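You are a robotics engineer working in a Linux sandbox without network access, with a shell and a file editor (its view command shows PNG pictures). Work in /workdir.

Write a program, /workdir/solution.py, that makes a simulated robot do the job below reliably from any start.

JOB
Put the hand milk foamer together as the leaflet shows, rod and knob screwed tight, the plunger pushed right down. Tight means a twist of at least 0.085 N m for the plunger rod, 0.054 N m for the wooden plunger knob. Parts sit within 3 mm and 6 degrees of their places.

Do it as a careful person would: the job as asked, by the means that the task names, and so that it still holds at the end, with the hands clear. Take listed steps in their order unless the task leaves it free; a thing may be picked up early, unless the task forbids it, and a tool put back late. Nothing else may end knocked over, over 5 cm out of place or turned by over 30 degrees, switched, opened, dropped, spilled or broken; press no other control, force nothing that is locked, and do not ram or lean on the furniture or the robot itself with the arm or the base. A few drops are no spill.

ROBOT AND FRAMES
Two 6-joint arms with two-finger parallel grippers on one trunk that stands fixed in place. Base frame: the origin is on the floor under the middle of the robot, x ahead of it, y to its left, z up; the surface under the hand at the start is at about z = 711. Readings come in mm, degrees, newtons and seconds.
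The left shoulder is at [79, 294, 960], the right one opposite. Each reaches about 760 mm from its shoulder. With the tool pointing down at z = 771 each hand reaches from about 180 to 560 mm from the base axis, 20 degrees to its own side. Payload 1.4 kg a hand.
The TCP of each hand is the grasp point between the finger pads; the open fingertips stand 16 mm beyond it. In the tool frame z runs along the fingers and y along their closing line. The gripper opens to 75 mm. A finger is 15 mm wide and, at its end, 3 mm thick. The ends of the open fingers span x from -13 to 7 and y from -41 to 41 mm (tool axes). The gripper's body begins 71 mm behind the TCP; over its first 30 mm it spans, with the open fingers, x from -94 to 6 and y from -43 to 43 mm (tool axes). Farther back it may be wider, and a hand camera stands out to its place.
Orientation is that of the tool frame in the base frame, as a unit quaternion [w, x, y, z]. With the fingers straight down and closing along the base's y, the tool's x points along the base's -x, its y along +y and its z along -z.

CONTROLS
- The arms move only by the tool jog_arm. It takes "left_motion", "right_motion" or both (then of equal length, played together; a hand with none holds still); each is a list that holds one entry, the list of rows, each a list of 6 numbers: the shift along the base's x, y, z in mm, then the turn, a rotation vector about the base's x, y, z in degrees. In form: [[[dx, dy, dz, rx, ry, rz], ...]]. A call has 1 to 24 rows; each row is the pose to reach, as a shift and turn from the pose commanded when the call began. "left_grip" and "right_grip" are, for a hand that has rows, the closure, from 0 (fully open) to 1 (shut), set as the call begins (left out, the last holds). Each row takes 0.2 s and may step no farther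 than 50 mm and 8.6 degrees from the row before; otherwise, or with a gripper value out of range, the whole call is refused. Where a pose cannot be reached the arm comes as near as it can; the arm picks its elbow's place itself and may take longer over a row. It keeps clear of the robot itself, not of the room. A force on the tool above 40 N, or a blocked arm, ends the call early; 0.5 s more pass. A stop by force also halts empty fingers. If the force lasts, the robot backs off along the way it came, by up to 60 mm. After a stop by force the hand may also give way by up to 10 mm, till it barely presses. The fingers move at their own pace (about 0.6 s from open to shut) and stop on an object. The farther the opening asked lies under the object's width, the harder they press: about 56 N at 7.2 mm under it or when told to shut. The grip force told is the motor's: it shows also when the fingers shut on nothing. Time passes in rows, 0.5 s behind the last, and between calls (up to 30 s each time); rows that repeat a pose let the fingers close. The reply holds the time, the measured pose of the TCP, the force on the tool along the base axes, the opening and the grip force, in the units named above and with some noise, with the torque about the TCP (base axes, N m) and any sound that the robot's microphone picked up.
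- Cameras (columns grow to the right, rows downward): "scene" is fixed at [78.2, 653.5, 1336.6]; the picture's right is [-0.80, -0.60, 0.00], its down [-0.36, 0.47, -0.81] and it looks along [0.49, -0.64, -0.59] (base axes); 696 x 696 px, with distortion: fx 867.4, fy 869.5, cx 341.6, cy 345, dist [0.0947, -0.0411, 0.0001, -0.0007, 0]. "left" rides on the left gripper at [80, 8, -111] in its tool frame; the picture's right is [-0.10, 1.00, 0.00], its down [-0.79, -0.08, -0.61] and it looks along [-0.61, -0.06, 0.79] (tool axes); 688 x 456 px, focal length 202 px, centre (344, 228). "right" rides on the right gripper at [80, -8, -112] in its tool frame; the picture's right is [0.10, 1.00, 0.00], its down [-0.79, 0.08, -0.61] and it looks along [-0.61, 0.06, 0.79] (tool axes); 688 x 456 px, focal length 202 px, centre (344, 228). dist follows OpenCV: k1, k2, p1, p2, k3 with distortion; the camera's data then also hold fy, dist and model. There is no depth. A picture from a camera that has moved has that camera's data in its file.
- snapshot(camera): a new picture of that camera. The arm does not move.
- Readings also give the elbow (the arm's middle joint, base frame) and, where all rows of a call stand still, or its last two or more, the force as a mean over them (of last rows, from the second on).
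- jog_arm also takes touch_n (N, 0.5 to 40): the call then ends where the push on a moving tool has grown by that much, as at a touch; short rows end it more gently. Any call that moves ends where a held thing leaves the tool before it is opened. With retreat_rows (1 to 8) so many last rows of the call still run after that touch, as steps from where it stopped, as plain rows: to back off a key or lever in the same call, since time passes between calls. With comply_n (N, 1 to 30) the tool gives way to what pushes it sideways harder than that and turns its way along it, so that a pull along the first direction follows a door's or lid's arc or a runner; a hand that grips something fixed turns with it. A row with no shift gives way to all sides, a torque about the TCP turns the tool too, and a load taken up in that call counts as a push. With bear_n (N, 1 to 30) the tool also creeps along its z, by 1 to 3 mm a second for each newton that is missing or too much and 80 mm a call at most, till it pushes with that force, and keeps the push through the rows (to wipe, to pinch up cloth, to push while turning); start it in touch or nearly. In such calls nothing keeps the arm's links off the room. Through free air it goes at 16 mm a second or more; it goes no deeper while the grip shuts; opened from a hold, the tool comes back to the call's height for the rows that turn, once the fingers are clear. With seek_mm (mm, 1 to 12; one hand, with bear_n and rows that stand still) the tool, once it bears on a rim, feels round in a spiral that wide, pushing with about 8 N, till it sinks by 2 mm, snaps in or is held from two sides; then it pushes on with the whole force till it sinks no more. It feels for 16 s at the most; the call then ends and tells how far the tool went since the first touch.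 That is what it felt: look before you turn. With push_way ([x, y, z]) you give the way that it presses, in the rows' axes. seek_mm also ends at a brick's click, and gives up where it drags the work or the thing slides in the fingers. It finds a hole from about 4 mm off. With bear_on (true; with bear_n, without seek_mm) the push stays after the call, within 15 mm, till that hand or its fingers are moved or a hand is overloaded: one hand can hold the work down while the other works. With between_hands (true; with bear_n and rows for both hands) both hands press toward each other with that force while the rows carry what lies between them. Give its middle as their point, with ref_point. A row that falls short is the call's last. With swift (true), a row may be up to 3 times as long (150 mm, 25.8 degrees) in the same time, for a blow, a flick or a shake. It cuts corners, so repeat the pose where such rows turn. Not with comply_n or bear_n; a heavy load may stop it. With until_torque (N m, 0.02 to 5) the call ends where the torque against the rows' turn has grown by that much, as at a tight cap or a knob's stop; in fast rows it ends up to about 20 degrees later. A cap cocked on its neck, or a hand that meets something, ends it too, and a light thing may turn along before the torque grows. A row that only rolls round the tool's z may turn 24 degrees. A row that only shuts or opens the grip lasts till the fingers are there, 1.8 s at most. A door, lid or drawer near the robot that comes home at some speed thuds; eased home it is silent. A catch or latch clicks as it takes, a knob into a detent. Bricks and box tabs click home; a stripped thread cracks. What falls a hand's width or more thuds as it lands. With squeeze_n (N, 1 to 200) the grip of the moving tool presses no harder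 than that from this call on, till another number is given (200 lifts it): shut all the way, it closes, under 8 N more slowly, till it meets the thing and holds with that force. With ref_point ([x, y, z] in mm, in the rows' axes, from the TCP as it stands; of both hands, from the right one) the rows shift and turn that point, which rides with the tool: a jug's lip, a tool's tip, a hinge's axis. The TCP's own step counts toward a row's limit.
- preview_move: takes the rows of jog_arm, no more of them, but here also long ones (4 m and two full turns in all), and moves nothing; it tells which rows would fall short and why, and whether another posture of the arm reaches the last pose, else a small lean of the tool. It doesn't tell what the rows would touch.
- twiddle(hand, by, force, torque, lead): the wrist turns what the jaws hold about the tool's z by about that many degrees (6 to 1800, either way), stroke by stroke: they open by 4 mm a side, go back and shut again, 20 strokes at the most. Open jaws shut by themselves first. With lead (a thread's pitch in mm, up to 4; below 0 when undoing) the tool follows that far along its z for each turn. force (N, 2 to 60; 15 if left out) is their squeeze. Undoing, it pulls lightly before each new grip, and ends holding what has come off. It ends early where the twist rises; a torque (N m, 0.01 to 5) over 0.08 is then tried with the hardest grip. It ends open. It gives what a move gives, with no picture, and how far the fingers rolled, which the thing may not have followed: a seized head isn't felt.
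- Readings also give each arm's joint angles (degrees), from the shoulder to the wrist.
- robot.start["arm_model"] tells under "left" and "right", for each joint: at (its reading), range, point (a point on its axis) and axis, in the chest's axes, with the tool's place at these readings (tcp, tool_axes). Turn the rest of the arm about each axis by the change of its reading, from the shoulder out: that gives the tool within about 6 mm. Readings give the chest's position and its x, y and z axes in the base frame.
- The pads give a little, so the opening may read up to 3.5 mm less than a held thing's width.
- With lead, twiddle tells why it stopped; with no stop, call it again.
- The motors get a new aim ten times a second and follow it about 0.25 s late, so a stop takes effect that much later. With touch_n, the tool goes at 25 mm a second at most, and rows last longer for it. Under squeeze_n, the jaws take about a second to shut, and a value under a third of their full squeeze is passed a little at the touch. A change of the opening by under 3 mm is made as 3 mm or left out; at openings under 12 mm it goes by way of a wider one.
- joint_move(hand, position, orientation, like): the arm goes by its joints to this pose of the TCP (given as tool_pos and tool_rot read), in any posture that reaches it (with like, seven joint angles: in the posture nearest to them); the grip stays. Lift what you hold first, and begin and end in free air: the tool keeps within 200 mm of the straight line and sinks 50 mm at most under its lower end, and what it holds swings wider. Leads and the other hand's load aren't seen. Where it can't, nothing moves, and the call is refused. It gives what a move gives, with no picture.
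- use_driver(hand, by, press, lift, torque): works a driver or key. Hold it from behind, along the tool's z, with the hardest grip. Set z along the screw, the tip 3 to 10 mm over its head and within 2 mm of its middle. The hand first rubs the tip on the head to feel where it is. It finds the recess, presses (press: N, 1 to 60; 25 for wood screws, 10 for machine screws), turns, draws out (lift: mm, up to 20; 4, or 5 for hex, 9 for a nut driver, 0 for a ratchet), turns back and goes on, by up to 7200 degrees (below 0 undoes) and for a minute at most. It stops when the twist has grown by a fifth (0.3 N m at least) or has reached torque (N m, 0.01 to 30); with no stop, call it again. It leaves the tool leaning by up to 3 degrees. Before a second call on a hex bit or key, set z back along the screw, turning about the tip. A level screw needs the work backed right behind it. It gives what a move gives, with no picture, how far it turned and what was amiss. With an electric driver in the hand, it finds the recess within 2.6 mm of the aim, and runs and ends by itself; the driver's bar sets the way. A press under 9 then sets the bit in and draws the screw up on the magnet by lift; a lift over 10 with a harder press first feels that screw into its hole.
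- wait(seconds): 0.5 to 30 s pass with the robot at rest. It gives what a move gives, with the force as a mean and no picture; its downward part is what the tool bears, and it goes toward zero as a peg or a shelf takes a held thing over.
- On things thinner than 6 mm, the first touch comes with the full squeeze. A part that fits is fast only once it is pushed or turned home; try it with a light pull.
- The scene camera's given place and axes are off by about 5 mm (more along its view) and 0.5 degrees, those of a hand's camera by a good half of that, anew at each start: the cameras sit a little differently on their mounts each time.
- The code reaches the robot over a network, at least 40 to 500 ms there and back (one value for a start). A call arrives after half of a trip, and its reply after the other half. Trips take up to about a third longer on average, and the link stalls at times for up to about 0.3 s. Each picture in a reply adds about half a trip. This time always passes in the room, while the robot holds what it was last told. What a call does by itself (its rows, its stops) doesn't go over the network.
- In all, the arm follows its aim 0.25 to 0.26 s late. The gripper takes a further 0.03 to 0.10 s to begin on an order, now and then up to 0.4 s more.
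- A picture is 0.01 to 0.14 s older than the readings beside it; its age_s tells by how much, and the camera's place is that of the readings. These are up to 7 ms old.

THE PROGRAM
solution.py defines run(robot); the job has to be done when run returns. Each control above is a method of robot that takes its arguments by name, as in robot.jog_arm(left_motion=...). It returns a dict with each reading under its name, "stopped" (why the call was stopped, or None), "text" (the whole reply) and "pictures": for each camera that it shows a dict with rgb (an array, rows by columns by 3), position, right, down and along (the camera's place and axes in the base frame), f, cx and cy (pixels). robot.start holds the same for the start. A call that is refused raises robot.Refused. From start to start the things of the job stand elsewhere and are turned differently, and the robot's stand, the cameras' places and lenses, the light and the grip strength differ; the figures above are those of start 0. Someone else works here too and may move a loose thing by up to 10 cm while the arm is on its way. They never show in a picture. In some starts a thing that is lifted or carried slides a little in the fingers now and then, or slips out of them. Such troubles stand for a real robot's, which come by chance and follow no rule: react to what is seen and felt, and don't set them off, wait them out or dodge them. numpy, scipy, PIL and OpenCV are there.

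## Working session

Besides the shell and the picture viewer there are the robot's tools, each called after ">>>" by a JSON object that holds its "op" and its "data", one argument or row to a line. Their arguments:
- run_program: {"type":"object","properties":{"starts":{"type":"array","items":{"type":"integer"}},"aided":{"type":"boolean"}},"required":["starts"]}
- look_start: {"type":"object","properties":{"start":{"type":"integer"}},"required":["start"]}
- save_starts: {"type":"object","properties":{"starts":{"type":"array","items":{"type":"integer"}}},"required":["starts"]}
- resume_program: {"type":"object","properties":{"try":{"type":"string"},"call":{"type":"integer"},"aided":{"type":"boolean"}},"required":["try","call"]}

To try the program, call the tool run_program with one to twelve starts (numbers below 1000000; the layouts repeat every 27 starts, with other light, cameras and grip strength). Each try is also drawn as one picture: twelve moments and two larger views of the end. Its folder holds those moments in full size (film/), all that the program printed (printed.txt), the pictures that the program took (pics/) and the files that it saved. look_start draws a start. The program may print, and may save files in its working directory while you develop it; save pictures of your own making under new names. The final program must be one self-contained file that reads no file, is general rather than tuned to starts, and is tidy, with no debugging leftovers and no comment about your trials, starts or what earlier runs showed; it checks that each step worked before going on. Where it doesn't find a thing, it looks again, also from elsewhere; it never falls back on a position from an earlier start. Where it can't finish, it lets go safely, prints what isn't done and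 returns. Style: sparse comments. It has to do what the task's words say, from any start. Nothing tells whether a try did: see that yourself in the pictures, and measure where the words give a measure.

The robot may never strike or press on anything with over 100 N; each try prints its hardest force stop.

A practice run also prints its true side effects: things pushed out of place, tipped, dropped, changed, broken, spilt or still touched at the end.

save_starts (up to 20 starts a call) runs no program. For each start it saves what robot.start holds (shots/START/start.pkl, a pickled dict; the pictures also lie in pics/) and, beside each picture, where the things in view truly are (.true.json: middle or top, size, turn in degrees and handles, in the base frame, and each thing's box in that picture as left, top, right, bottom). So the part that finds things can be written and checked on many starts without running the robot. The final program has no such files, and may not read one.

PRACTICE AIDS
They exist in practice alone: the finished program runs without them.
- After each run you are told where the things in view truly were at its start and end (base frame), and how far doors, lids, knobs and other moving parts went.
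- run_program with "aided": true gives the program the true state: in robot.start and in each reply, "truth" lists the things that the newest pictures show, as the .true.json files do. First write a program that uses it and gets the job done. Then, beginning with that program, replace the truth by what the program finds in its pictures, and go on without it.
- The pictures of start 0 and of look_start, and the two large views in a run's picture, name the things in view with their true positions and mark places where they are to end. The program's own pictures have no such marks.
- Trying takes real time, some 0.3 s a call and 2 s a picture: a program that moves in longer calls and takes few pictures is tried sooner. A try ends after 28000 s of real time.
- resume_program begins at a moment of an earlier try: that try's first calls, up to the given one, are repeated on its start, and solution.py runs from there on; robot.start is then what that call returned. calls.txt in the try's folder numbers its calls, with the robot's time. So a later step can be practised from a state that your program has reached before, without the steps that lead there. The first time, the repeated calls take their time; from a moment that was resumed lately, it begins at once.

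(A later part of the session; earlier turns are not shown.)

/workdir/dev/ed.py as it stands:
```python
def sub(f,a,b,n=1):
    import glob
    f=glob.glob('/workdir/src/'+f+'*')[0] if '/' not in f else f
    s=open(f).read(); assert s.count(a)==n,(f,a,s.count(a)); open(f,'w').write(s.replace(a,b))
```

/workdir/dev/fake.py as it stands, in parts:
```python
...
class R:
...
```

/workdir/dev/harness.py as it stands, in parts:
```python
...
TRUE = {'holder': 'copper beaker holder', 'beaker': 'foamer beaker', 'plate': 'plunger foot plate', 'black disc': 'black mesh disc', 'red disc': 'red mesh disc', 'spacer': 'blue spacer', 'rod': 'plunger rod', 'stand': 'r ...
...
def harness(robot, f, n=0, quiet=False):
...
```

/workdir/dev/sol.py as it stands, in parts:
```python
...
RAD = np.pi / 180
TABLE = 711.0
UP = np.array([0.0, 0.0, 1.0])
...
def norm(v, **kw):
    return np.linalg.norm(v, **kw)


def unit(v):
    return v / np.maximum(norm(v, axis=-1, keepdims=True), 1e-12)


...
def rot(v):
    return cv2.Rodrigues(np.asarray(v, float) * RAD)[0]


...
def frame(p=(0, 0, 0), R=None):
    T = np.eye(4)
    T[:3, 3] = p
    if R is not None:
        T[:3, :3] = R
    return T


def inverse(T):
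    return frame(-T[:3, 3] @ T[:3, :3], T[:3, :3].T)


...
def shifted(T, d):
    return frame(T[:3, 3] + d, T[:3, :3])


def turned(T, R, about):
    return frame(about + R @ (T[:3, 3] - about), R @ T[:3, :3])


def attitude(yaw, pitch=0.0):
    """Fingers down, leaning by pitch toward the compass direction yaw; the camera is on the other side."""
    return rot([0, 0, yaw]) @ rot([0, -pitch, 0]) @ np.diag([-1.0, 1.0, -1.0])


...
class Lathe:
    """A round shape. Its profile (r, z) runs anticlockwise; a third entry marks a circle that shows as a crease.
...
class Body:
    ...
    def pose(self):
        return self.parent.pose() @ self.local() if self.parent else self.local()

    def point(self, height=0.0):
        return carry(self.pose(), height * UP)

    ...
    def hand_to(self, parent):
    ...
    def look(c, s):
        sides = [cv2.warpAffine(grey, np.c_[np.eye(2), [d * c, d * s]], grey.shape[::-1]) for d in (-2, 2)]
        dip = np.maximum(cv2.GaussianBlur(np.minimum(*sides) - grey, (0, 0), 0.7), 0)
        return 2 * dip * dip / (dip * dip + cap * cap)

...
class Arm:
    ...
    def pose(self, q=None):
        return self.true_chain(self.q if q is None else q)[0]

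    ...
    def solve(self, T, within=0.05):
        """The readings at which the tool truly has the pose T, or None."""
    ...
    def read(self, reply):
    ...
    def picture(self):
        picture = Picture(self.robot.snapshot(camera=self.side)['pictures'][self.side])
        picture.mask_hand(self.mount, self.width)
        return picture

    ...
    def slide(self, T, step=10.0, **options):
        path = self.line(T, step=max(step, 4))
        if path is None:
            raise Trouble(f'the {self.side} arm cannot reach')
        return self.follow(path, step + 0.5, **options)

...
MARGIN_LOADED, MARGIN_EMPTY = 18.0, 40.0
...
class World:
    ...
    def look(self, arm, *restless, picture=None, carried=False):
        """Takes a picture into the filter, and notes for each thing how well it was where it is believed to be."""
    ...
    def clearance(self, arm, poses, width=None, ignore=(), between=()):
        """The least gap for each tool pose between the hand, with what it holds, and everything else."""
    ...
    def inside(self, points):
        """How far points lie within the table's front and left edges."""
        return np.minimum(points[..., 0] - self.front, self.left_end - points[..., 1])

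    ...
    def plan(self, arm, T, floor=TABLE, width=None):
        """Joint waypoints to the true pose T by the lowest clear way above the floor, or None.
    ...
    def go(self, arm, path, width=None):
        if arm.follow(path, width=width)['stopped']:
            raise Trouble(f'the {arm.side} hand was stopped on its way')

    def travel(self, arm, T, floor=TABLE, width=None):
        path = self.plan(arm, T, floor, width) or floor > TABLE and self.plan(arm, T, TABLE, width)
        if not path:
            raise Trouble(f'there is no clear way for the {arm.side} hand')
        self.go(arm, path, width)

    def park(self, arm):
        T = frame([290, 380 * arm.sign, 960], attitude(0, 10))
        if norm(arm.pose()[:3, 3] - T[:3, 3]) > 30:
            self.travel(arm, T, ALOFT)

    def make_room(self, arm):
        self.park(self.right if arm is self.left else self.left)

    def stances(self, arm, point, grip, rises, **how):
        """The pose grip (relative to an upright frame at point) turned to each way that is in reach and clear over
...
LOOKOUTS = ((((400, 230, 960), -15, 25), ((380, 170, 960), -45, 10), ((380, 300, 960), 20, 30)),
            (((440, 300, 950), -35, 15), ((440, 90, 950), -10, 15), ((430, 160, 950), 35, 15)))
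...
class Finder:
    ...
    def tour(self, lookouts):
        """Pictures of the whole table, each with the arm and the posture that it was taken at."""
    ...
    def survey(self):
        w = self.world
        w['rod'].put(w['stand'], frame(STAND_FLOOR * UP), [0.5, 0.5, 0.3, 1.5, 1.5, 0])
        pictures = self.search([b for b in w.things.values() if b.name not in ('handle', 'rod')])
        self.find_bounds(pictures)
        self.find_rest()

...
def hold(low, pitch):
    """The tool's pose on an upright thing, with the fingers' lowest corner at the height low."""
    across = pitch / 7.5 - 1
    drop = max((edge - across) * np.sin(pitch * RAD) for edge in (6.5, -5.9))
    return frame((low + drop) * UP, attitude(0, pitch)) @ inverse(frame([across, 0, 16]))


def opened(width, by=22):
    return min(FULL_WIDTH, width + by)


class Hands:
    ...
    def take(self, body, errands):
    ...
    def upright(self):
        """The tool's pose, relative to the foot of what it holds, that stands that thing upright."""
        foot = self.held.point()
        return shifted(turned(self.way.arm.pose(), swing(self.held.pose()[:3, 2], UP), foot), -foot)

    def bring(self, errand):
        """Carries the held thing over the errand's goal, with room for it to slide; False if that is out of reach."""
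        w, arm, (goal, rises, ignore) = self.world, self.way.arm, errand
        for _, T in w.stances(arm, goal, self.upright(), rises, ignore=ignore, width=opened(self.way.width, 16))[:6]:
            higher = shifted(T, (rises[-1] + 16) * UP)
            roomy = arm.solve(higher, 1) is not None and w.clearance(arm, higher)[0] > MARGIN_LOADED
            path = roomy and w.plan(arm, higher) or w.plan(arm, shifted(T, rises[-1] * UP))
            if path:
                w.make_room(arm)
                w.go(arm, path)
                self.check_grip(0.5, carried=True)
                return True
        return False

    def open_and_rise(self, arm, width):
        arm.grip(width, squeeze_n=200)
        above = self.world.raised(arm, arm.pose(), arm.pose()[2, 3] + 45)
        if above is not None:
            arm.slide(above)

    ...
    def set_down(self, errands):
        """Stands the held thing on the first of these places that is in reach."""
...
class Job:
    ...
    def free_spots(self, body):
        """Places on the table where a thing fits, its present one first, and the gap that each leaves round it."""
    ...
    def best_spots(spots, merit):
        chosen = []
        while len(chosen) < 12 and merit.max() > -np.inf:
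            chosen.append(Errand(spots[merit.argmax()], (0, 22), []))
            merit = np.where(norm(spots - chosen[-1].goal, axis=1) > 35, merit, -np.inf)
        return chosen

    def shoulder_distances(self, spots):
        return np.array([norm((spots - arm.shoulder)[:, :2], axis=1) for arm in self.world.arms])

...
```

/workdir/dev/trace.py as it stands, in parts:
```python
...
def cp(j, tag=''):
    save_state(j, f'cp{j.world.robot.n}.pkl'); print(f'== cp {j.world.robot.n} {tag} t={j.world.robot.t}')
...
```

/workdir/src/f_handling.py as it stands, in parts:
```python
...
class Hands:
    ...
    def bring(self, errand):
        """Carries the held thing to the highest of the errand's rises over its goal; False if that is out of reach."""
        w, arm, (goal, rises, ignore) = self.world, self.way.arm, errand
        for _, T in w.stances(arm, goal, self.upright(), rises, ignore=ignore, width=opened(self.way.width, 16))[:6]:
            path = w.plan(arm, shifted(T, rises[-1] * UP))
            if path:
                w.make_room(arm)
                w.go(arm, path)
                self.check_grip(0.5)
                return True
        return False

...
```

View /workdir/runs/039_start6/film.png

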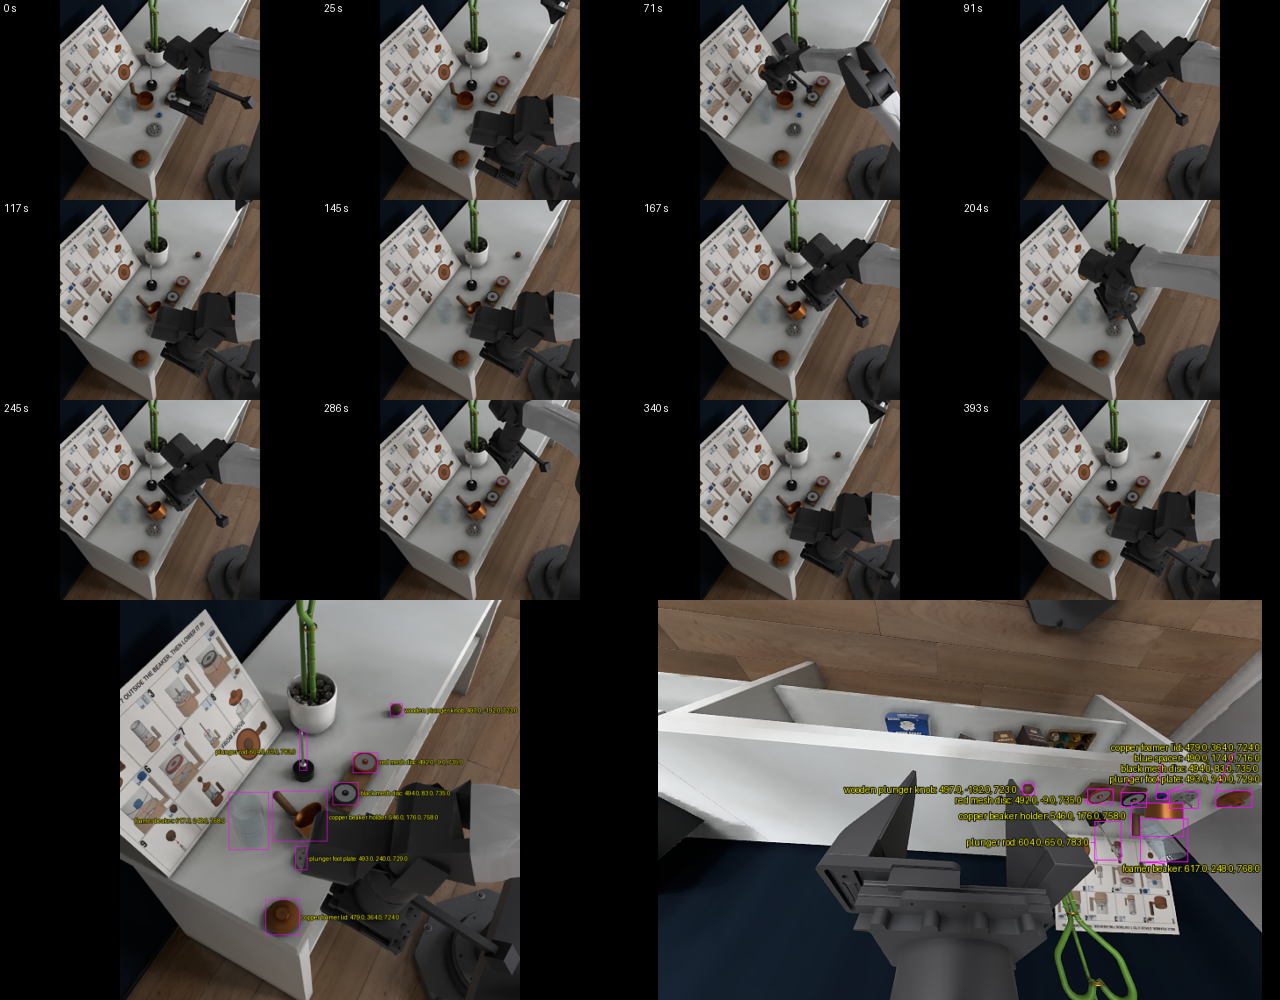

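```bash
cd /workdir; sed -n 1,35p dev/harness.py | cut -c1-240; sed -n 76,130p dev/harness.py | cut -c1-240; ls dev; sed -n 1,22p src/c_arm.py; sed -n 117,150p src/c_arm.py
```

```text
# ================= dev harness
import pickle as _pk, time as _tm, sys as _sys, os as _os, json as _js, traceback as _tb
np.set_printoptions(precision=2, suppress=True, linewidth=200)
def tilt(T): return np.arccos(np.clip(T[2, 2], -1, 1)) / RAD
class Tap:
    def __init__(s, robot, n=0):
        s._r = robot; s.start = robot.start; s.Refused = robot.Refused; s.n = n; s.log = []; s.truth = {}; s.note(robot.start); s.t = 0
    def note(s, r):
        t = r.get('truth') or []
        if isinstance(t, dict): t = t.get('things') or [x for v in t.values() for x in (v['things'] if isinstance(v, dict) else v)]
        for x in t: s.truth[x['name']] = x
    def __getattr__(s, name):
        f = getattr(s._r, name)
        def call(**kw):
            s.n += 1
            r = f(**kw); s.note(r); s.t = r.get('time', s.t)
            s.log.append((s.n, name, kw, {k: v for k, v in r.items() if k != 'pictures'}))
            if r.get('stopped'): print(f'  [{s.n}] STOP', r['stopped'])
            extra = [l for l in r.get('text', '').split('\n') if not l.startswith(('stops so far', 'left_', 'right_', 'time', 'chest', 'left joints', 'right joints'))]
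            extra = [l for l in extra if 'stops so far' not in l and 'stopped in' not in l]
            if name != 'snapshot' and extra: print(f'  [{s.n}]', ' | '.join(extra)[:400])
            return r
        return call
class _Pk(_pk.Pickler):
    def persistent_id(s, o):
        if isinstance(o, Tap): return 'robot'
        if isinstance(o, Picture): return 'none'
        if isinstance(o, type) and globals().get(o.__name__) is o: return 'class ' + o.__name__
        for k, v in SHAPES.items():
            if o is v: return 'shape ' + k
def save_state(o, name):
    with open(name, 'wb') as f: _Pk(f).dump(o)
def load_state(name, robot):
    class U(_pk.Unpickler):
    except Exception: print(_tb.format_exc())
    _pk.dump((tap.log, LOOKS), open('log.pkl', 'wb')); _sys.stdout = out
    if quiet: print(open('trace.txt').read().strip().split('\n')[-1][:150])
    print('real', round(_tm.time() - t0), 'sim', tap.t, 'calls', tap.n)
__pycache__
an0.py
an1.py
ba0.pkl
ba0.py
bias.py
bk.py
bk0.py
build.py
col.py
cond.py
crop.py
crops.py
drift.py
e1.py
e10.py
e11.py
e12.py
e2.py
e3.py
e4.py
e5.py
e6.py
e7.py
e8.py
e9.py
ed.py
ex.py
fake.py
fakeall.sh
fing.py
gl.py
glint.py
glint2.py
gr0.pkl
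gr0.py
gr1.py
gr2.py
harness.py
kfit.py
kin.py
kin0.py
lathe.py
loc0.pkl
loc0.py
lv.py
manh.py
mont.py
off.py
ortho.py
ov0.py
plant.py
pot.py
replay.py
rj.py
rodset.pkl
rodset.py
rt.py
seq.py
shape.py
sheet.py
slide.py
slidebench.py
slideprof.py
slideview.py
sol.py
stiff.py
sv.py
sv2.py
sv3.py
sv4.py
sv5.py
sv6.py
t1.py
tookbench.py
tr.py
trace.py
x10.py
x11.py
x12.py
x13.py
x14.py
x15.py
x16.py
x17.py
x5.py
x6.py
x7.py
x8.py
x9.py
x_common.py
x_more.py
xa.py
xb.py


# ---------------------------------------------------------------- the arms

LINKS = np.array([[20, 0, 0], [0, 0, 264], [245, 0, 60], [74, 0, 0], [0, 0, 0], [166.3, 0, -44]], float)
FLANGE = np.array([[0, 0, 1], [0, 1, 0], [-1, 0, 0]], float)
LOWEST = np.array([-140, -80, 30, -85, 5, -116])
HIGHEST = np.array([165, 114, 170, 85, 175, 116])
FRICTION = np.array([0.23, 0.9, 0.32, 0.18, 0.3, 0.25])
COARSENESS = np.array([0.8, 0.1, 0.8, 0.1, 0.1, 0.04])
STIFFNESS = np.array([80, 80, 80, 10, 10, 10]) * RAD
OFFSET_DOUBT = np.array([0.5, 0.5, 0.5, 3.5, 2.5, 2.5])
SAG = np.array([0, 0.04, 0.02, 0.4, 0.7, 0])
PLAY = np.array([0.1, 0, 0, 0.04, 0.05, 0])
PLAY_DOUBT = np.array([0.05, 0, 0, 0.04, 0.04, 0])
BORNE = np.triu(np.ones((6, 5)), -1) * [1.2, 0.9, 0.4, 0.35, 0.6] * 9.81e-3
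DAMPING = 0.01
STRAIGHT = 13.8
FULL_WIDTH = 75.0
WANDER = np.array([0.05, 0.04, 0.04, 0.07, 0.06, 0.1, 0.35, 0.35, 0.35])


    def solve(self, T, within=0.05):
        """The readings at which the tool truly has the pose T, or None."""
        guess = T @ inverse(self.pose()) @ self.nominal(self.q)
        if self.joints(guess) is None:
            guess = shifted(guess, 45 * unit(self.shoulder - T[:3, 3]))
        for _ in range(10):
            q = self.joints(guess)
            if q is None or np.any((q < LOWEST - 10) | (q > HIGHEST + 10)):
                return None
            error = inverse(self.pose(q)) @ T
            if norm(error[:3, 3]) + 3 * norm(rotvec(error[:3, :3])) < within:
                sound = np.all((q > LOWEST) & (q < HIGHEST)) and abs(self.bend(q)[2]) < 0.55 * (q[2] - STRAIGHT)
                return q if sound else None
            guess = guess @ error
        return None

    def moved_to(self, q):
        if self.q is not None:
            change = np.abs(q - self.q)
            keep = np.exp(-np.r_[change[:6] / 25 + change.sum() / 300, [change.sum() / 150] * 3] - 0.002)
            self.belief.fade(self.wander_slot, keep, WANDER * np.sqrt(1 - keep ** 2))
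            self.lag = float(np.clip(self.lag - (q - self.q)[0] / PLAY[0], -1, 1))
            self.belief.fade(self.wander_slot, 1.0, np.eye(9)[0] * min(0.06, 0.015 + 0.02 * change.sum()))
        self.q = q

    def read(self, reply):
        s = self.side
        q = np.delete(reply[s + '_joint angles'], 2)
        T, points, axes = self.chain(q)
        J = RAD * np.cross(axes, T[:3, 3] - points)
        self.moved_to(q + J @ np.linalg.solve(J.T @ J + 3 * np.eye(3), reply[s + '_tool_pos'] - T[:3, 3]))
        self.width = reply[s + '_gripper_width']
        self.torque = np.array(reply[s + '_torque'])
```

```bash
cd /workdir && cat dev/fake.py | cut -c1-240; sed -n 1,58p src/a_geometry.py; python3 - <<'EOF'
import json,glob
f=sorted(glob.glob('/workdir/runs/039_start6/pics/*'))[-6:]; print(f)
EOF
```

```text
"""offline planning test with an ideal robot: python3 dev/fake.py 0,1,2 [v]"""
import sys,pickle,json,glob,time,os,subprocess
os.chdir('/workdir'); src=''.join(open(f).read() for f in sorted(glob.glob(os.environ.get('SRC','src')+'/*.py')))+open('dev/harness.py').read()
exec(compile(src,'sol','exec'))
V=len(sys.argv)>2
def truth_of(s):
    t={}
    for k in (s+27,s):
        for f in glob.glob(f'shots/{k}/pics/*.true.json'):
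            j=json.load(open(f)); j=j['things'] if isinstance(j,dict) else j
            for x in j: t[x['name']]=x
    return t
class R:
    Refused=KeyboardInterrupt
    def __init__(s,n): s.start=pickle.load(open(f'shots/{n}/start.pkl','rb')); s.truth=truth_of(n); s.n=0; s.t=0
def follow(s,way,*a,**k):
    if k.get('width'): s.width=k['width']
    w=JOB.world
    if w.group(s) and len(way)>3:
        b=JOB.hands.held; L=inverse(s.pose())@b.pose(); qs=[s.q]+list(way)
        X=np.array([(s.pose(q)@L)[:3,3] for a,c in zip(qs,qs[1:]) for q in np.linspace(a,c,5)]); d=norm(np.diff(X,axis=0),axis=1); ins=np.minimum(X[1:,0]-w.front,w.left_end-X[1:,1])
        EXPO[:]+=[d.sum(),d@(ins<10),d@(X[1:,2]-TABLE>70),d@(X[1:,2]-TABLE>130)]
        if d@(ins<10)>20: OUT.append('EDGE%d'%ins.min())
    s.q=way[-1]; return dict(stopped=None)
def inch(s,at,shift,turn=(0,0,0),**k):
    H=JOB.hands
    if H.held and H.held.name in THREADS and JOB.world[FITS[H.held.name].target].known:
        f=FITS[H.held.name]; p=H.held.seen_from(JOB.world[f.target])
        if norm(p[:2])<5: shift=np.r_[shift[:2],max(shift[2],f.seat-p[2])]
    q=s.solve(shifted(s.pose(),shift))
    if q is None: raise Trouble('inch')
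    s.q=q
def grip(s,width,**k): s.width=width
def shut(s,arm,part,width,sq): arm.width=width
Arm.follow,Arm.inch,Arm.grip,Arm.lean,Hands.shut=follow,inch,grip,lambda *a,**k:0,shut
Arm.picture=lambda s:type("P",(),dict(maps={}))()
def look(s,arm,*a,**k):
    for b in s.present(): b.match=1.; b.score=.5
World.look=look; World.snap=lambda *a,**k:None; World.compare=lambda *a:(0,1); World.calibrate=lambda *a:0
def survey(s):
    w=s.world; t=w.robot.truth
    if 'bamboo plant' not in t: t['bamboo plant']=dict(centre=PLANTS[N%27])
    s.tour(LOOKOUTS[0])
    init_from_truth(w,t); w.fixtures={}
    if not w['stand'].known: w['stand'].put(None,shifted(w['rod'].pose(),-6*UP),np.ones(6))
    w['rod'].put(w['stand'],frame(6*UP),np.ones(6))
    for a in w.arms: a.torque=np.array([0,0,.2])
    x,y=t['bamboo plant']['centre'][:2]; w.fixtures['plant']=PLANT,frame([x-float(os.environ.get("PX",4)),y+float(os.environ.get("PY",4)),TABLE])
    Finder.table_beyond=staticmethod(lambda p,line,way: (line[0,0]-(x-250)-3) if way[0] else (y+487-3-line[0,1]))
    s.find_bounds([]); s.find_rest()
Finder.survey=survey
PLANTS={20:(630,-187),25:(680,-137),26:(680,-187)}
_take,_down,_sweep,_bring=Hands.take,Hands.set_down,Hands.sweep,Hands.bring
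def take(s,b,e): _take(s,b,e); way=s.way; OUT.append(f'{b.name[:3]}{"H" if way.part.name=="handle" else ""}:{way.arm.side[0].upper()}{way.pitch}/{way.merit:.0f}')
def down(s,spots): b=s.held; _down(s,spots); OUT.append('>(%d,%d)'%tuple(b.point()[:2]))
def sweep(s,*a): r=_sweep(s,*a); OUT.append(f'~{r[1].side[0]}{r[0]}p{180-tilt(r.grip):.0f}' if r else '~NONE'); return r
Hands.take,Hands.set_down,Hands.sweep=take,down,sweep
for N in (range(27) if sys.argv[1]=='all' else eval('['+sys.argv[1]+']')):
    OUT=[]; EXPO=np.zeros(4); t0=time.time(); JOB=Job(R(N))
    try:
        for label,f,*a in JOB.steps(): f(*a)
        JOB.leave()
    except Trouble as e:
        OUT.append(f'FAIL {label}: {e}')
        if V: print(_tb.format_exc()[-600:])
    print(N,' '.join(OUT),EXPO.round(),f'[{time.time()-t0:.0f}s]',flush=True)
"""Puts the hand milk foamer together, guided by the two hand cameras. Units: mm, degrees, newtons."""
import collections
import itertools

import cv2
import numpy as np

RAD = np.pi / 180
TABLE = 711.0
UP = np.array([0.0, 0.0, 1.0])


class Trouble(Exception):
    """A step did not work out."""


class Moved(Trouble):
    """A thing has turned up in another place."""


# ---------------------------------------------------------------- geometry

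def norm(v, **kw):
    return np.linalg.norm(v, **kw)


def unit(v):
    return v / np.maximum(norm(v, axis=-1, keepdims=True), 1e-12)


def skew(v):
    return np.array([[0, -v[2], v[1]], [v[2], 0, -v[0]], [-v[1], v[0], 0]])


def rot(v):
    return cv2.Rodrigues(np.asarray(v, float) * RAD)[0]


def rotvec(R):
    v = np.array([R[2, 1] - R[1, 2], R[0, 2] - R[2, 0], R[1, 0] - R[0, 1]]) / 2
    s, c = norm(v), (np.trace(R) - 1) / 2
    if s < 1e-4 and c < 0:
        return cv2.Rodrigues(R)[0].ravel() / RAD
    return unit(v) * np.arctan2(s, c) / RAD


def swing(a, b):
    """The least rotation that takes the direction a to b."""
    v = np.cross(a, b)
    return rot(unit(v) * np.arctan2(norm(v), a @ b) / RAD)


def frame(p=(0, 0, 0), R=None):
    T = np.eye(4)
    T[:3, 3] = p
    if R is not None:
        T[:3, :3] = R
    return T
['/workdir/runs/039_start6/pics/168_right.json', '/workdir/runs/039_start6/pics/168_right.png', '/workdir/runs/039_start6/pics/171_right.json', '/workdir/runs/039_start6/pics/171_right.png', '/workdir/runs/039_start6/pics/173_right.json', '/workdir/runs/039_start6/pics/173_right.png']
```

```bash
cd /workdir && cat > /tmp/r.py <<'EOF'
import sys; sys.argv=['x','']
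exec(open('/workdir/dev/fake.py').read().split("\nfor N in")[0])
j=Job(R(0)); arm=j.world.left
for h in (5,100):
  print('height',h)
  for p in (-45,-30,-15,0,15,30,45,60,75,90):
    row=[]
    for d in (300,350,400,450,500,550,600):
        pt=np.r_[arm.shoulder[:2]+[d,0],TABLE+h]
        ok=[y for y in range(-180,180,15) if all(arm.solve(frame(pt+r*UP,attitude(y,p))@inverse(frame([0,0,16])),1) is not None for r in (0,30))]
        row.append(''.join('#' if y in ok else '.' for y in range(0,181,15)))
    print('%4d'%p,'  '.join(row))
EOF
python3 /tmp/r.py; cat dev/trace.py | cut -c1-250; cat dev/build.py
```

```text
height 5
 -45 ...#######...  ....#####....  .....####....  ......###....  .......##....  ........#....  ........#....
 -30 ##########...  ..#######....  ....#####....  .....####....  ......###....  ........#....  .............
 -15 #########....  #########....  #########....  ....#####....  ......###....  ........#....  .............
   0 #########....  #########....  #########....  #########....  ....#####....  .............  .............
  15 ########.....  ########.....  ########.....  ########.....  ########.....  ##...........  .............
  30 #######......  #######......  ########.....  ########.....  #######......  #####........  ###..........
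  45 #######......  #######......  #######......  #######......  #######......  ######.......  ####.........
  60 ..####.......  ..####.......  ######.......  ######.......  ######.......  #####........  #####........
  75 ...##........  ...##........  ...##........  ..####.......  .#####.......  #####........  #####........
  90 .............  .............  .............  .............  ....#........  ...##........  ..###........
height 100
 -45 .....#####...  .....####....  ......###....  ......###....  .......##....  ........#....  ........#....
 -30 ..########...  ....#####....  .....####....  ......###....  .......##....  ........#....  .............
 -15 #########....  #########....  ...######....  .....####....  ......###....  ........#....  .............
   0 #########....  #########....  #########....  #########....  ......###....  .............  .............
  15 ########.....  ########.....  ########.....  ########.....  #######......  .............  .............
  30 #######......  ########.....  ########.....  ########.....  #######......  #####........  ##...........
  45 #######......  #######......  #######......  #######......  ######.......  #####........  ####.........
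  60 ..####.......  ######.......  ######.......  ######.......  ######.......  #####........  #####........
  75 ...##........  ..###........  ..###........  ######.......  ######.......  #####........  #####........
  90 .............  .............  .............  ....#........  ....#........  ..###........  #####........
def _wrap(cls, name, after):
    f = getattr(cls, name)
    def g(s, *a, **k):
        r = f(s, *a, **k); after(s, r, *a, **k); return r
    setattr(cls, name, g)
def _T(w, n): return true_pose(w.robot.truth, n) if n in TRUE or n == 'handle' else None
def _v(v, d=0): return '(' + ','.join(f'{x:.{d}f}' for x in v) + ')'
def _t(w, n):
    T = _T(w, n); t = w.robot.truth.get(TRUE.get(n)) or {}
    return '' if T is None else f"@{_v(T[:3, 3])}" + (f"t{t['tilt']}" if t.get('tilt') else '')
def _r(w, a, b):
    A, B = _T(w, a), _T(w, b)
    return '' if A is None or B is None else 't' + _v(A[:3, 3] - B[:3, 3])
def _m(*bs): return 'm' + ','.join('-' if b.match is None else '%.0f' % (100 * b.match) for b in bs)
def _s(b): return 's-' if b.score is None else 's%.0f' % (100 * b.score)
def _p(s, *a): print(f'[{(s.world if hasattr(s, "world") else s).robot.n}]', *a)
_wrap(Finder, 'survey', lambda s, r: _p(s, 'survey err', ' '.join('%.0f' % norm(b.point() - _T(s.world, b.name)[:3, 3]) if _T(s.world, b.name) is not None else '?' for b in s.world.things.values()), 'bounds', _v([s.world.front, s.world.back, s.world.
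_wrap(Finder, 'locate', lambda s, r, p, b, least, near=None: (s.world.robot.n > 20 or not r) and _p(s, 'LOCATE', b.name, r, len(p), _v(b.point()), _s(b), _m(b), _t(s.world, b.name)))
_wrap(Hands, 'take', lambda s, r, b, e: _p(s, 'took', b.name, s.way.part.name[:3], s.way.arm.side[0] + str(s.way.pitch), 'w', s.way.arm.width, 'tilt%.0f' % tilt(b.pose()), _m(b), _s(b), _t(s.world, b.name)))
_wrap(Hands, 'bring', lambda s, r, *a: r and _p(s, 'brought', _v(s.held.point()), 'tilt%.0f' % tilt(s.held.pose()), _m(s.held), _s(s.held), _t(s.world, s.held.name)))
def _down(s, spots, f=Hands.set_down):
    b = s.held; f(s, spots); _p(s, 'down', b.name, _v(s.spot.point()), _v(b.point()), _t(s.world, b.name))
Hands.set_down = _down
_wrap(Hands, 'watch', lambda s, r, t, d, *a: _p(s, ' w%.1f' % d, s.held.name[:3], 'b' + _v(s.held.point() - t.point(), 1), _r(s.world, s.held.name, t.name), _m(s.held, t), _s(t.root()), _t(s.world, t.name)))
_wrap(World, 'compare', lambda s, r, *a: _p(s, ' COMPARE stay %.2f risen %.2f' % tuple(r), _t(s, 'plate')))
_wrap(Job, 'fit', lambda s, r, n: _p(s, 'fitted', n, _v(s.world[n].local()[:3, 3], 1), _r(s.world, n, FITS[n].target), _m(s.world[n]), _t(s.world, n)))
_wrap(Hands, 'sweep', lambda s, r, b, *a: _p(s, 'sweep', b.name, r and (r[0], r[1].side, '%.0f' % (180 - tilt(r.grip)))))
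def _rel(w, n):
    t = w.robot.truth; o = {'rod': 'plate', 'knob': 'rod'}[n]
    return (t[TRUE[n]]['yaw'] - t[TRUE[o]]['yaw']) % 360 if t else 0
_wrap(Job, 'turn', lambda s, r, sw, F, a: _p(s, ' stroke', sw.part.name, F, '%.0f tw%.2f' % r, 'z%.1f' % sw.part.local()[2, 3], _m(sw.part), _s(sw.part.root()), 'rel%.0f' % _rel(s.world, sw.part.name), _t(s.world, sw.part.name)))
def cp(j, tag=''):
    save_state(j, f'cp{j.world.robot.n}.pkl'); print(f'== cp {j.world.robot.n} {tag} t={j.world.robot.t}')
def _track(s, arm, picture, b, f=World.track):
    T = b.pose(); r = f(s, arm, picture, b); M = b.pose(); d = M[:3, 3] - T[:3, 3]; a = norm(rotvec(M[:3, :3] @ T[:3, :3].T))
    if norm(d) > 3.5 or a > 4: _p(s, 'JUMP', b.name, _v(d), '%.0f°' % a, 's%.0f' % (100 * r), 'now', _v(b.point()), 't%.0f' % tilt(M), _t(s, b.name))
    return r
World.track = _track
"""build.py [exp file | final]: solution.py = src/*.py (+ dev harness + experiment)"""
import glob,sys,ast
src=''.join(open(f).read() for f in sorted(glob.glob('/workdir/src/*.py')))
open('/workdir/dev/sol.py','w').write(src)
if len(sys.argv)>1:
    out=src.rstrip()+'\n' if sys.argv[1]=='final' else src+''.join(open(f).read() for f in ['/workdir/dev/harness.py','/workdir/dev/trace.py']+sys.argv[1:])
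    ast.parse(out); open('/workdir/solution.py','w').write(out)
```

```bash
cd /workdir && cat > /tmp/e.py <<'EOF'
exec(open('dev/ed.py').read())
sub('f_', '''        """Carries the held thing over the errand's goal, with room for it to slide; False if that is out of reach."""
        w, arm, (goal, rises, ignore) = self.world, self.way.arm, errand
''', '''        """Carries the held thing to the highest of the errand's rises over its goal; False if that is out of reach.
        Over other parts, a thing that can slide far in the fingers is given room for that."""
        w, arm, (goal, rises, ignore) = self.world, self.way.arm, errand
        may_slide = bool(ignore) and self.way.part.shape.height - self.way.low > 25
''')
sub('f_', '''            roomy = arm.solve(higher, 1) is not None and w.clearance(arm, higher)[0] > MARGIN_LOADED
''', '''            roomy = may_slide and arm.solve(higher, 1) is not None and w.clearance(arm, higher)[0] > MARGIN_LOADED
''')
EOF
python3 /tmp/e.py; cat > dev/xt.py <<'EOF'
def topple(j, name, rng):
    w, h = j.world, j.hands; b = w[name]
    spots, gap = j.free_spots(b); far = j.shoulder_distances(spots).min(0)
    need = {'rod': 75, 'beaker': 55, 'holder': 45}.get(name, 35)
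    merit = np.minimum(gap, need) + np.minimum(w.inside(spots), 80) / 2 - np.maximum(far - 500, 0) + 12 * rng.random(len(gap))
    errands = j.best_spots(spots, np.where(gap > 12, merit, -np.inf))
    h.take(b, errands); arm = h.way.arm
    lean = {'rod': 35, 'beaker': 50, 'holder': 35, 'knob': 65, 'spacer': 70}[name]
    for e, sign in itertools.product(errands, rng.permutation([1, -1])):
        G = h.upright(); hinge = sign * G[:3, 1]
        if name == 'holder': hinge = np.cross(UP, b.pose()[:3, 0])
        G = turned(G, rot(lean * hinge), np.zeros(3)); c = b.shape.corner; s, k = np.sin(lean * RAD), np.cos(lean * RAD)
        top = rot(lean * hinge) @ UP * [1, 1, 0]
        G = shifted(G, (np.max(c[:, 0] * s - c[:, 1] * k) + 4) * UP - unit(top) * b.shape.height / 2 * (name != 'holder'))
        st = w.stances(arm, e.goal, G, (0, 22), width=opened(h.way.width))
        for i in rng.permutation(len(st))[:4]:
            path = w.plan(arm, shifted(st[i][1], 22 * UP), TABLE + h.way.low + 60)
            if path:
                w.make_room(arm); w.go(arm, path); arm.slide(st[i][1], 5); w.look(arm)
                print('release', name, b.point(), 'top', b.pose()[:3, 2])
                b.hand_to(None); b.known = False; h.way = h.held = None
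                h.open_and_rise(arm, opened(b.shape.radius * 2 if name != 'holder' else 20)); w.robot.wait(seconds=3); arm.picture()
                print(w.robot.truth[TRUE[name]])
                if name in ('rod', 'beaker', 'holder'):
                    t = w.robot.truth[TRUE[name]]; w.fixtures['x' + name] = Lathe((0, 0), (55, 0), (55, 60 if name != 'rod' else 15), (0, 60)), frame([*t['centre'][:2], TABLE])
                else:
                    t = w.robot.truth[TRUE[name]]; w.fixtures['x' + name] = Lathe((0, 0), (15, 0), (15, 27), (0, 27)), frame([*t['centre'][:2], TABLE])
                return
    print('cannot topple', name); h.set_down(errands)
def exp(robot):
    j = Job(robot); w = j.world; j.finder.survey(); rng = np.random.default_rng(int(abs(w['lid'].point()[1])))
    for name in ('rod', 'beaker', 'holder', 'knob', 'spacer'):
        try: topple(j, name, rng)
        except Trouble as e: print('trouble', name, e)
        cp(j, name)
    for a in w.arms: w.park(a)
    cp(j, 'toppled')
    views = j.finder.tour(LOOKOUTS[0]); keep = [(a.side, q, p.n, p.camera, a.mount, a.width) for a, q, p in views]
    for name in ('knob', 'spacer'):
        at = np.r_[robot.truth[TRUE[name]]['centre'][:2], TABLE]; arm = min(w.arms, key=lambda a: norm(a.shoulder - at))
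        for pitch in (0, 30):
            st = w.stances(arm, at, hold(45, pitch), (0, 10), width=60)
            for _, T in st[:1] + st[-1:]:
                try: w.make_room(arm); w.travel(arm, T, width=60); p = w.look(arm); keep.append((arm.side, arm.q, p.n, p.camera, arm.mount, arm.width, name))
                except Trouble as e: print(e)
    _pk.dump((keep, robot.truth), open('views.pkl', 'wb')); cp(j, 'end')
    for name in ('rod', 'beaker', 'holder', 'knob', 'spacer'): t = robot.truth[TRUE[name]]; print(name, t['centre'], t.get('tilt'), end=' | ')
def run(robot): harness(robot, exp, quiet=True)
EOF
python3 dev/build.py dev/xt.py
```

```text
(no output)
```

>>> {"op": "run_program", "data": {
  "starts": [0,2,12,21],
  "aided": true
}}

```text
start 0: the program ran to its end; ended at 371 s after 165 calls; force stops 0; side effects: bamboo is still touched; picture: runs/040_start0/film.png
truly, at the start (base frame, mm): copper beaker holder middle [563.0, 164.0, 758.0], turned -8.0 degrees; foamer beaker middle [513.0, 299.0, 768.0], turned 4.0 degrees; plunger foot plate middle [420.0, 278.0, 729.0], turned 51.0 degrees; black mesh disc middle [422.0, 25.0, 735.0], turned -89.0 degrees; blue spacer middle [409.0, 109.0, 716.0], turned -12.0 degrees; red mesh disc middle [423.0, -67.0, 735.0], turned -89.0 degrees; copper foamer lid middle [520.0, 59.0, 724.0], turned -79.0 degrees; plunger rod middle [565.0, -12.0, 783.0], turned -90.0 degrees; wooden plunger knob middle [467.0, -151.0, 723.0], turned -9.0 degrees; disc rest middle [423.0, -21.0, 726.0], turned -89.0 degrees; pebble middle [588.0, -160.0, 797.0], turned -70.0 degrees; rod stand middle [565.0, -12.0, 722.0], turned -90.0 degrees; pebble middle [610.0, -168.0, 797.0], turned -75.0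 degrees; pebble middle [574.0, -119.0, 798.0], turned -61.0 degrees; bamboo plant middle [630.0, -137.0, 1018.0], turned -80.0 degrees; pebble middle [588.0, -100.0, 797.0], turned -4.0 degrees
truly, at the end (base frame, mm): copper beaker holder middle [504.0, 213.0, 758.0], turned 120.0 degrees; foamer beaker middle [556.0, 305.0, 741.0], turned 177.0 degrees; plunger foot plate middle [420.0, 278.0, 729.0], turned 51.0 degrees; black mesh disc middle [422.0, 25.0, 735.0], turned -89.0 degrees; blue spacer middle [537.0, -108.0, 716.0], turned -166.0 degrees; red mesh disc middle [423.0, -67.0, 735.0], turned -89.0 degrees; copper foamer lid middle [520.0, 59.0, 724.0], turned -79.0 degrees; plunger rod middle [525.0, -370.0, 716.0], turned -163.0 degrees; wooden plunger knob middle [518.0, -188.0, 723.0], turned -130.0 degrees; bamboo plant middle [637.0, -137.0, 1018.0], turned -82.0 degrees; rod stand middle [563.0, -14.0, 722.0], turned -90.0 degrees; pebble middle [640.0, -99.0, 798.0], turned -75.0 degrees; pebble middle [638.0, -160.0, 798.0], turned -50.0 degrees; pebble middle [653.0, -118.0, 797.0], turned 13.0 degrees; pebble middle [652.0, -142.0, 798.0], turned 52.0 degrees; disc rest middle [423.0, -21.0, 726.0], turned -89.0 degrees
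rod [525.0, -370.0, 716.0] 92 | beaker [556.0, 305.0, 741.0] 90 | holder [504.0, 213.0, 758.0] 38 | knob [518.0, -188.0, 723.0] 0 | spacer [537.0, -10
real 394 sim 371.2 calls 165

start 2: the program ran to its end; ended at 375 s after 154 calls; force stops 0; side effects: none; picture: runs/040_start2/film.png
truly, at the start (base frame, mm): copper beaker holder middle [538.0, 85.0, 758.0], turned 172.0 degrees; foamer beaker middle [560.0, 194.0, 768.0], turned -95.0 degrees; plunger foot plate middle [433.0, 84.0, 729.0], turned -92.0 degrees; black mesh disc middle [475.0, -85.0, 735.0], turned -91.0 degrees; blue spacer middle [409.0, -133.0, 716.0], turned -97.0 degrees; red mesh disc middle [473.0, -177.0, 735.0], turned -91.0 degrees; copper foamer lid middle [443.0, 183.0, 724.0], turned -123.0 degrees; plunger rod middle [600.0, -99.0, 783.0], turned -113.0 degrees; wooden plunger knob middle [491.0, -269.0, 723.0], turned -62.0 degrees; disc rest middle [474.0, -131.0, 726.0], turned -91.0 degrees; pebble middle [574.0, -219.0, 798.0], turned -61.0 degrees; pebble middle [588.0, -200.0, 797.0], turned -4.0 degrees; pebble middle [574.0, -242.0, 798.0], turned 42.0 degrees; bamboo plant middle [630.0, -237.0, 1018.0], turned -80.0 degrees; pebble middle [610.0, -193.0, 798.0], turned -12.0 degrees; pebble middle [588.0, -260.0, 797.0], turned -70.0 degrees
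truly, at the end (base frame, mm): copper beaker holder middle [511.0, 103.0, 758.0], turned 115.0 degrees; foamer beaker middle [554.0, 215.0, 741.0], turned -4.0 degrees; plunger foot plate middle [438.0, 88.0, 729.0], turned -92.0 degrees; black mesh disc middle [475.0, -85.0, 735.0], turned -92.0 degrees; blue spacer middle [528.0, -147.0, 720.0], turned 168.0 degrees; red mesh disc middle [471.0, -176.0, 735.0], turned -91.0 degrees; copper foamer lid middle [443.0, 183.0, 724.0], turned -123.0 degrees; plunger rod middle [500.0, -365.0, 716.0], turned -48.0 degrees; wooden plunger knob middle [464.0, -1.0, 724.0], turned 151.0 degrees; disc rest middle [473.0, -131.0, 726.0], turned -92.0 degrees; pebble middle [600.0, -199.0, 797.0], turned -6.0 degrees; pebble middle [585.0, -217.0, 798.0], turned -63.0 degrees; rod stand middle [597.0, -100.0, 722.0], turned -113.0 degrees; pebble middle [622.0, -192.0, 798.0], turned -14.0 degrees; pebble middle [584.0, -240.0, 798.0], turned 40.0 degrees; pebble middle [644.0, -200.0, 798.0], turned -75.0 degrees
rod [500.0, -365.0, 716.0] 92 | beaker [554.0, 215.0, 741.0] 90 | holder [511.0, 103.0, 758.0] 0 | knob [464.0, -1.0, 724.0] 60 | spacer [528.0, -147.
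real 376 sim 374.6 calls 154

start 12: the program ran to its end; ended at 356 s after 145 calls; force stops 0; side effects: hf holder is still touched; picture: runs/040_start12/film.png
truly, at the start (base frame, mm): copper beaker holder middle [548.0, 99.0, 758.0], turned 92.0 degrees; foamer beaker middle [518.0, 278.0, 768.0], turned 143.0 degrees; plunger foot plate middle [431.0, 136.0, 729.0], turned 7.0 degrees; black mesh disc middle [421.0, 38.0, 735.0], turned -91.0 degrees; blue spacer middle [371.0, 118.0, 716.0], turned 58.0 degrees; red mesh disc middle [419.0, -54.0, 735.0], turned -91.0 degrees; copper foamer lid middle [420.0, 254.0, 724.0], turned 8.0 degrees; plunger rod middle [497.0, 1.0, 783.0], turned -107.0 degrees; wooden plunger knob middle [411.0, -119.0, 723.0], turned -36.0 degrees; disc rest middle [420.0, -8.0, 726.0], turned -91.0 degrees; rod stand middle [497.0, 1.0, 722.0], turned -107.0 degrees; pebble middle [538.0, -160.0, 797.0], turned -70.0 degrees; pebble middle [560.0, -168.0, 797.0], turned -75.0 degrees; pebble middle [524.0, -142.0, 798.0], turned 42.0 degrees; pebble middle [582.0, -160.0, 798.0], turned -47.0 degrees; bamboo plant middle [580.0, -137.0, 1018.0], turned -80.0 degrees
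truly, at the end (base frame, mm): copper beaker holder middle [317.0, -371.0, 950.0], turned 14.0 degrees; foamer beaker middle [516.0, 211.0, 741.0], turned -20.0 degrees; plunger foot plate middle [431.0, 136.0, 729.0], turned 7.0 degrees; black mesh disc middle [419.0, 43.0, 735.0], turned -95.0 degrees; blue spacer middle [494.0, 83.0, 716.0], turned 71.0 degrees; red mesh disc middle [410.0, -47.0, 735.0], turned -152.0 degrees; copper foamer lid middle [420.0, 254.0, 724.0], turned 8.0 degrees; plunger rod middle [440.0, -285.0, 716.0], turned -137.0 degrees; wooden plunger knob middle [489.0, -164.0, 725.0], turned -64.0 degrees; rod stand middle [495.0, 0.0, 722.0], turned -107.0 degrees; disc rest middle [414.0, -2.0, 726.0], turned -95.0 degrees; pebble middle [560.0, -93.0, 798.0], turned -12.0 degrees; pebble middle [538.0, -100.0, 797.0], turned -4.0 degrees; pebble middle [582.0, -100.0, 798.0], turned -73.0 degrees; pebble middle [524.0, -119.0, 798.0], turned -61.0 degrees; leaflet middle [704.0, 138.0, 844.0], turned -90.0 degrees
rod [440.0, -285.0, 716.0] 92 | beaker [516.0, 211.0, 741.0] 90 | holder [317.0, -371.0, 950.0] 37 | knob [489.0, -164.0, 725.0] 90 | spacer [494.0, 8
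real 460 sim 355.6 calls 145

start 21: the program ran to its end; ended at 458 s after 167 calls; force stops 0; side effects: bamboo is still touched; picture: runs/040_start21/film.png
truly, at the start (base frame, mm): copper beaker holder middle [501.0, -67.0, 758.0], turned -31.0 degrees; foamer beaker middle [507.0, 131.0, 768.0], turned -123.0 degrees; plunger foot plate middle [389.0, 17.0, 729.0], turned 157.0 degrees; black mesh disc middle [398.0, -131.0, 735.0], turned -90.0 degrees; blue spacer middle [347.0, -65.0, 716.0], turned -53.0 degrees; red mesh disc middle [398.0, -223.0, 735.0], turned -90.0 degrees; copper foamer lid middle [405.0, 157.0, 724.0], turned 126.0 degrees; plunger rod middle [515.0, -162.0, 783.0], turned -90.0 degrees; wooden plunger knob middle [368.0, -331.0, 723.0], turned -166.0 degrees; disc rest middle [398.0, -177.0, 726.0], turned -90.0 degrees; pebble middle [524.0, -292.0, 798.0], turned 42.0 degrees; pebble middle [538.0, -250.0, 797.0], turned -4.0 degrees; bamboo plant middle [580.0, -287.0, 1018.0], turned -80.0 degrees; pebble middle [538.0, -310.0, 797.0], turned -70.0 degrees; pebble middle [560.0, -243.0, 798.0], turned -12.0 degrees; pebble middle [560.0, -318.0, 797.0], turned -75.0 degrees
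truly, at the end (base frame, mm): copper beaker holder middle [489.0, -109.0, 758.0], turned -106.0 degrees; foamer beaker middle [479.0, 82.0, 741.0], turned 133.0 degrees; plunger foot plate middle [389.0, 17.0, 729.0], turned 157.0 degrees; black mesh disc middle [398.0, -131.0, 735.0], turned -90.0 degrees; blue spacer middle [486.0, -234.0, 716.0], turned -24.0 degrees; red mesh disc middle [398.0, -223.0, 735.0], turned -90.0 degrees; copper foamer lid middle [405.0, 157.0, 724.0], turned 126.0 degrees; plunger rod middle [427.0, -387.0, 716.0], turned -126.0 degrees; wooden plunger knob middle [537.0, -402.0, 725.0], turned 170.0 degrees; rod stand middle [513.0, -163.0, 722.0], turned -90.0 degrees; pebble middle [582.0, -253.0, 798.0], turned -71.0 degrees; disc rest middle [398.0, -177.0, 726.0], turned -90.0 degrees; bamboo plant middle [582.0, -291.0, 1018.0], turned -78.0 degrees; pebble middle [562.0, -322.0, 797.0], turned -72.0 degrees; pebble middle [596.0, -271.0, 797.0], turned 17.0 degrees; pebble middle [584.0, -314.0, 798.0], turned -45.0 degrees
rod [427.0, -387.0, 716.0] 92 | beaker [479.0, 82.0, 741.0] 90 | holder [489.0, -109.0, 758.0] 38 | knob [537.0, -402.0, 725.0] 90 | spacer [486.0, -2
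real 436 sim 457.4 calls 167
```

```bash
cd /workdir; ls; wc -l src/*; ls runs | tail -30
```

```text
dev
pics
runs
shots
solution.py
src
src_ctx4
src_ctx6
src_r33
src_r34
src_r36
src_r37
src_r38
src_r39
start0
view
  344 src/a_geometry.py
  248 src/b_vision.py
  258 src/c_arm.py
  342 src/d_world.py
  205 src/e_finder.py
  311 src/f_handling.py
  251 src/g_job.py
 1959 total
036_start157
036_start158
036_start159
036_start161
037_start123
037_start161
037_start162
037_start163
037_start167
037_start169
037_start171
037_start173
037_start183
038_start190
038_start192
038_start194
038_start195
038_start197
038_start201
038_start205
038_start207
038_start212
039_start123
039_start195
039_start3
039_start6
040_start0
040_start12
040_start2
040_start21
```

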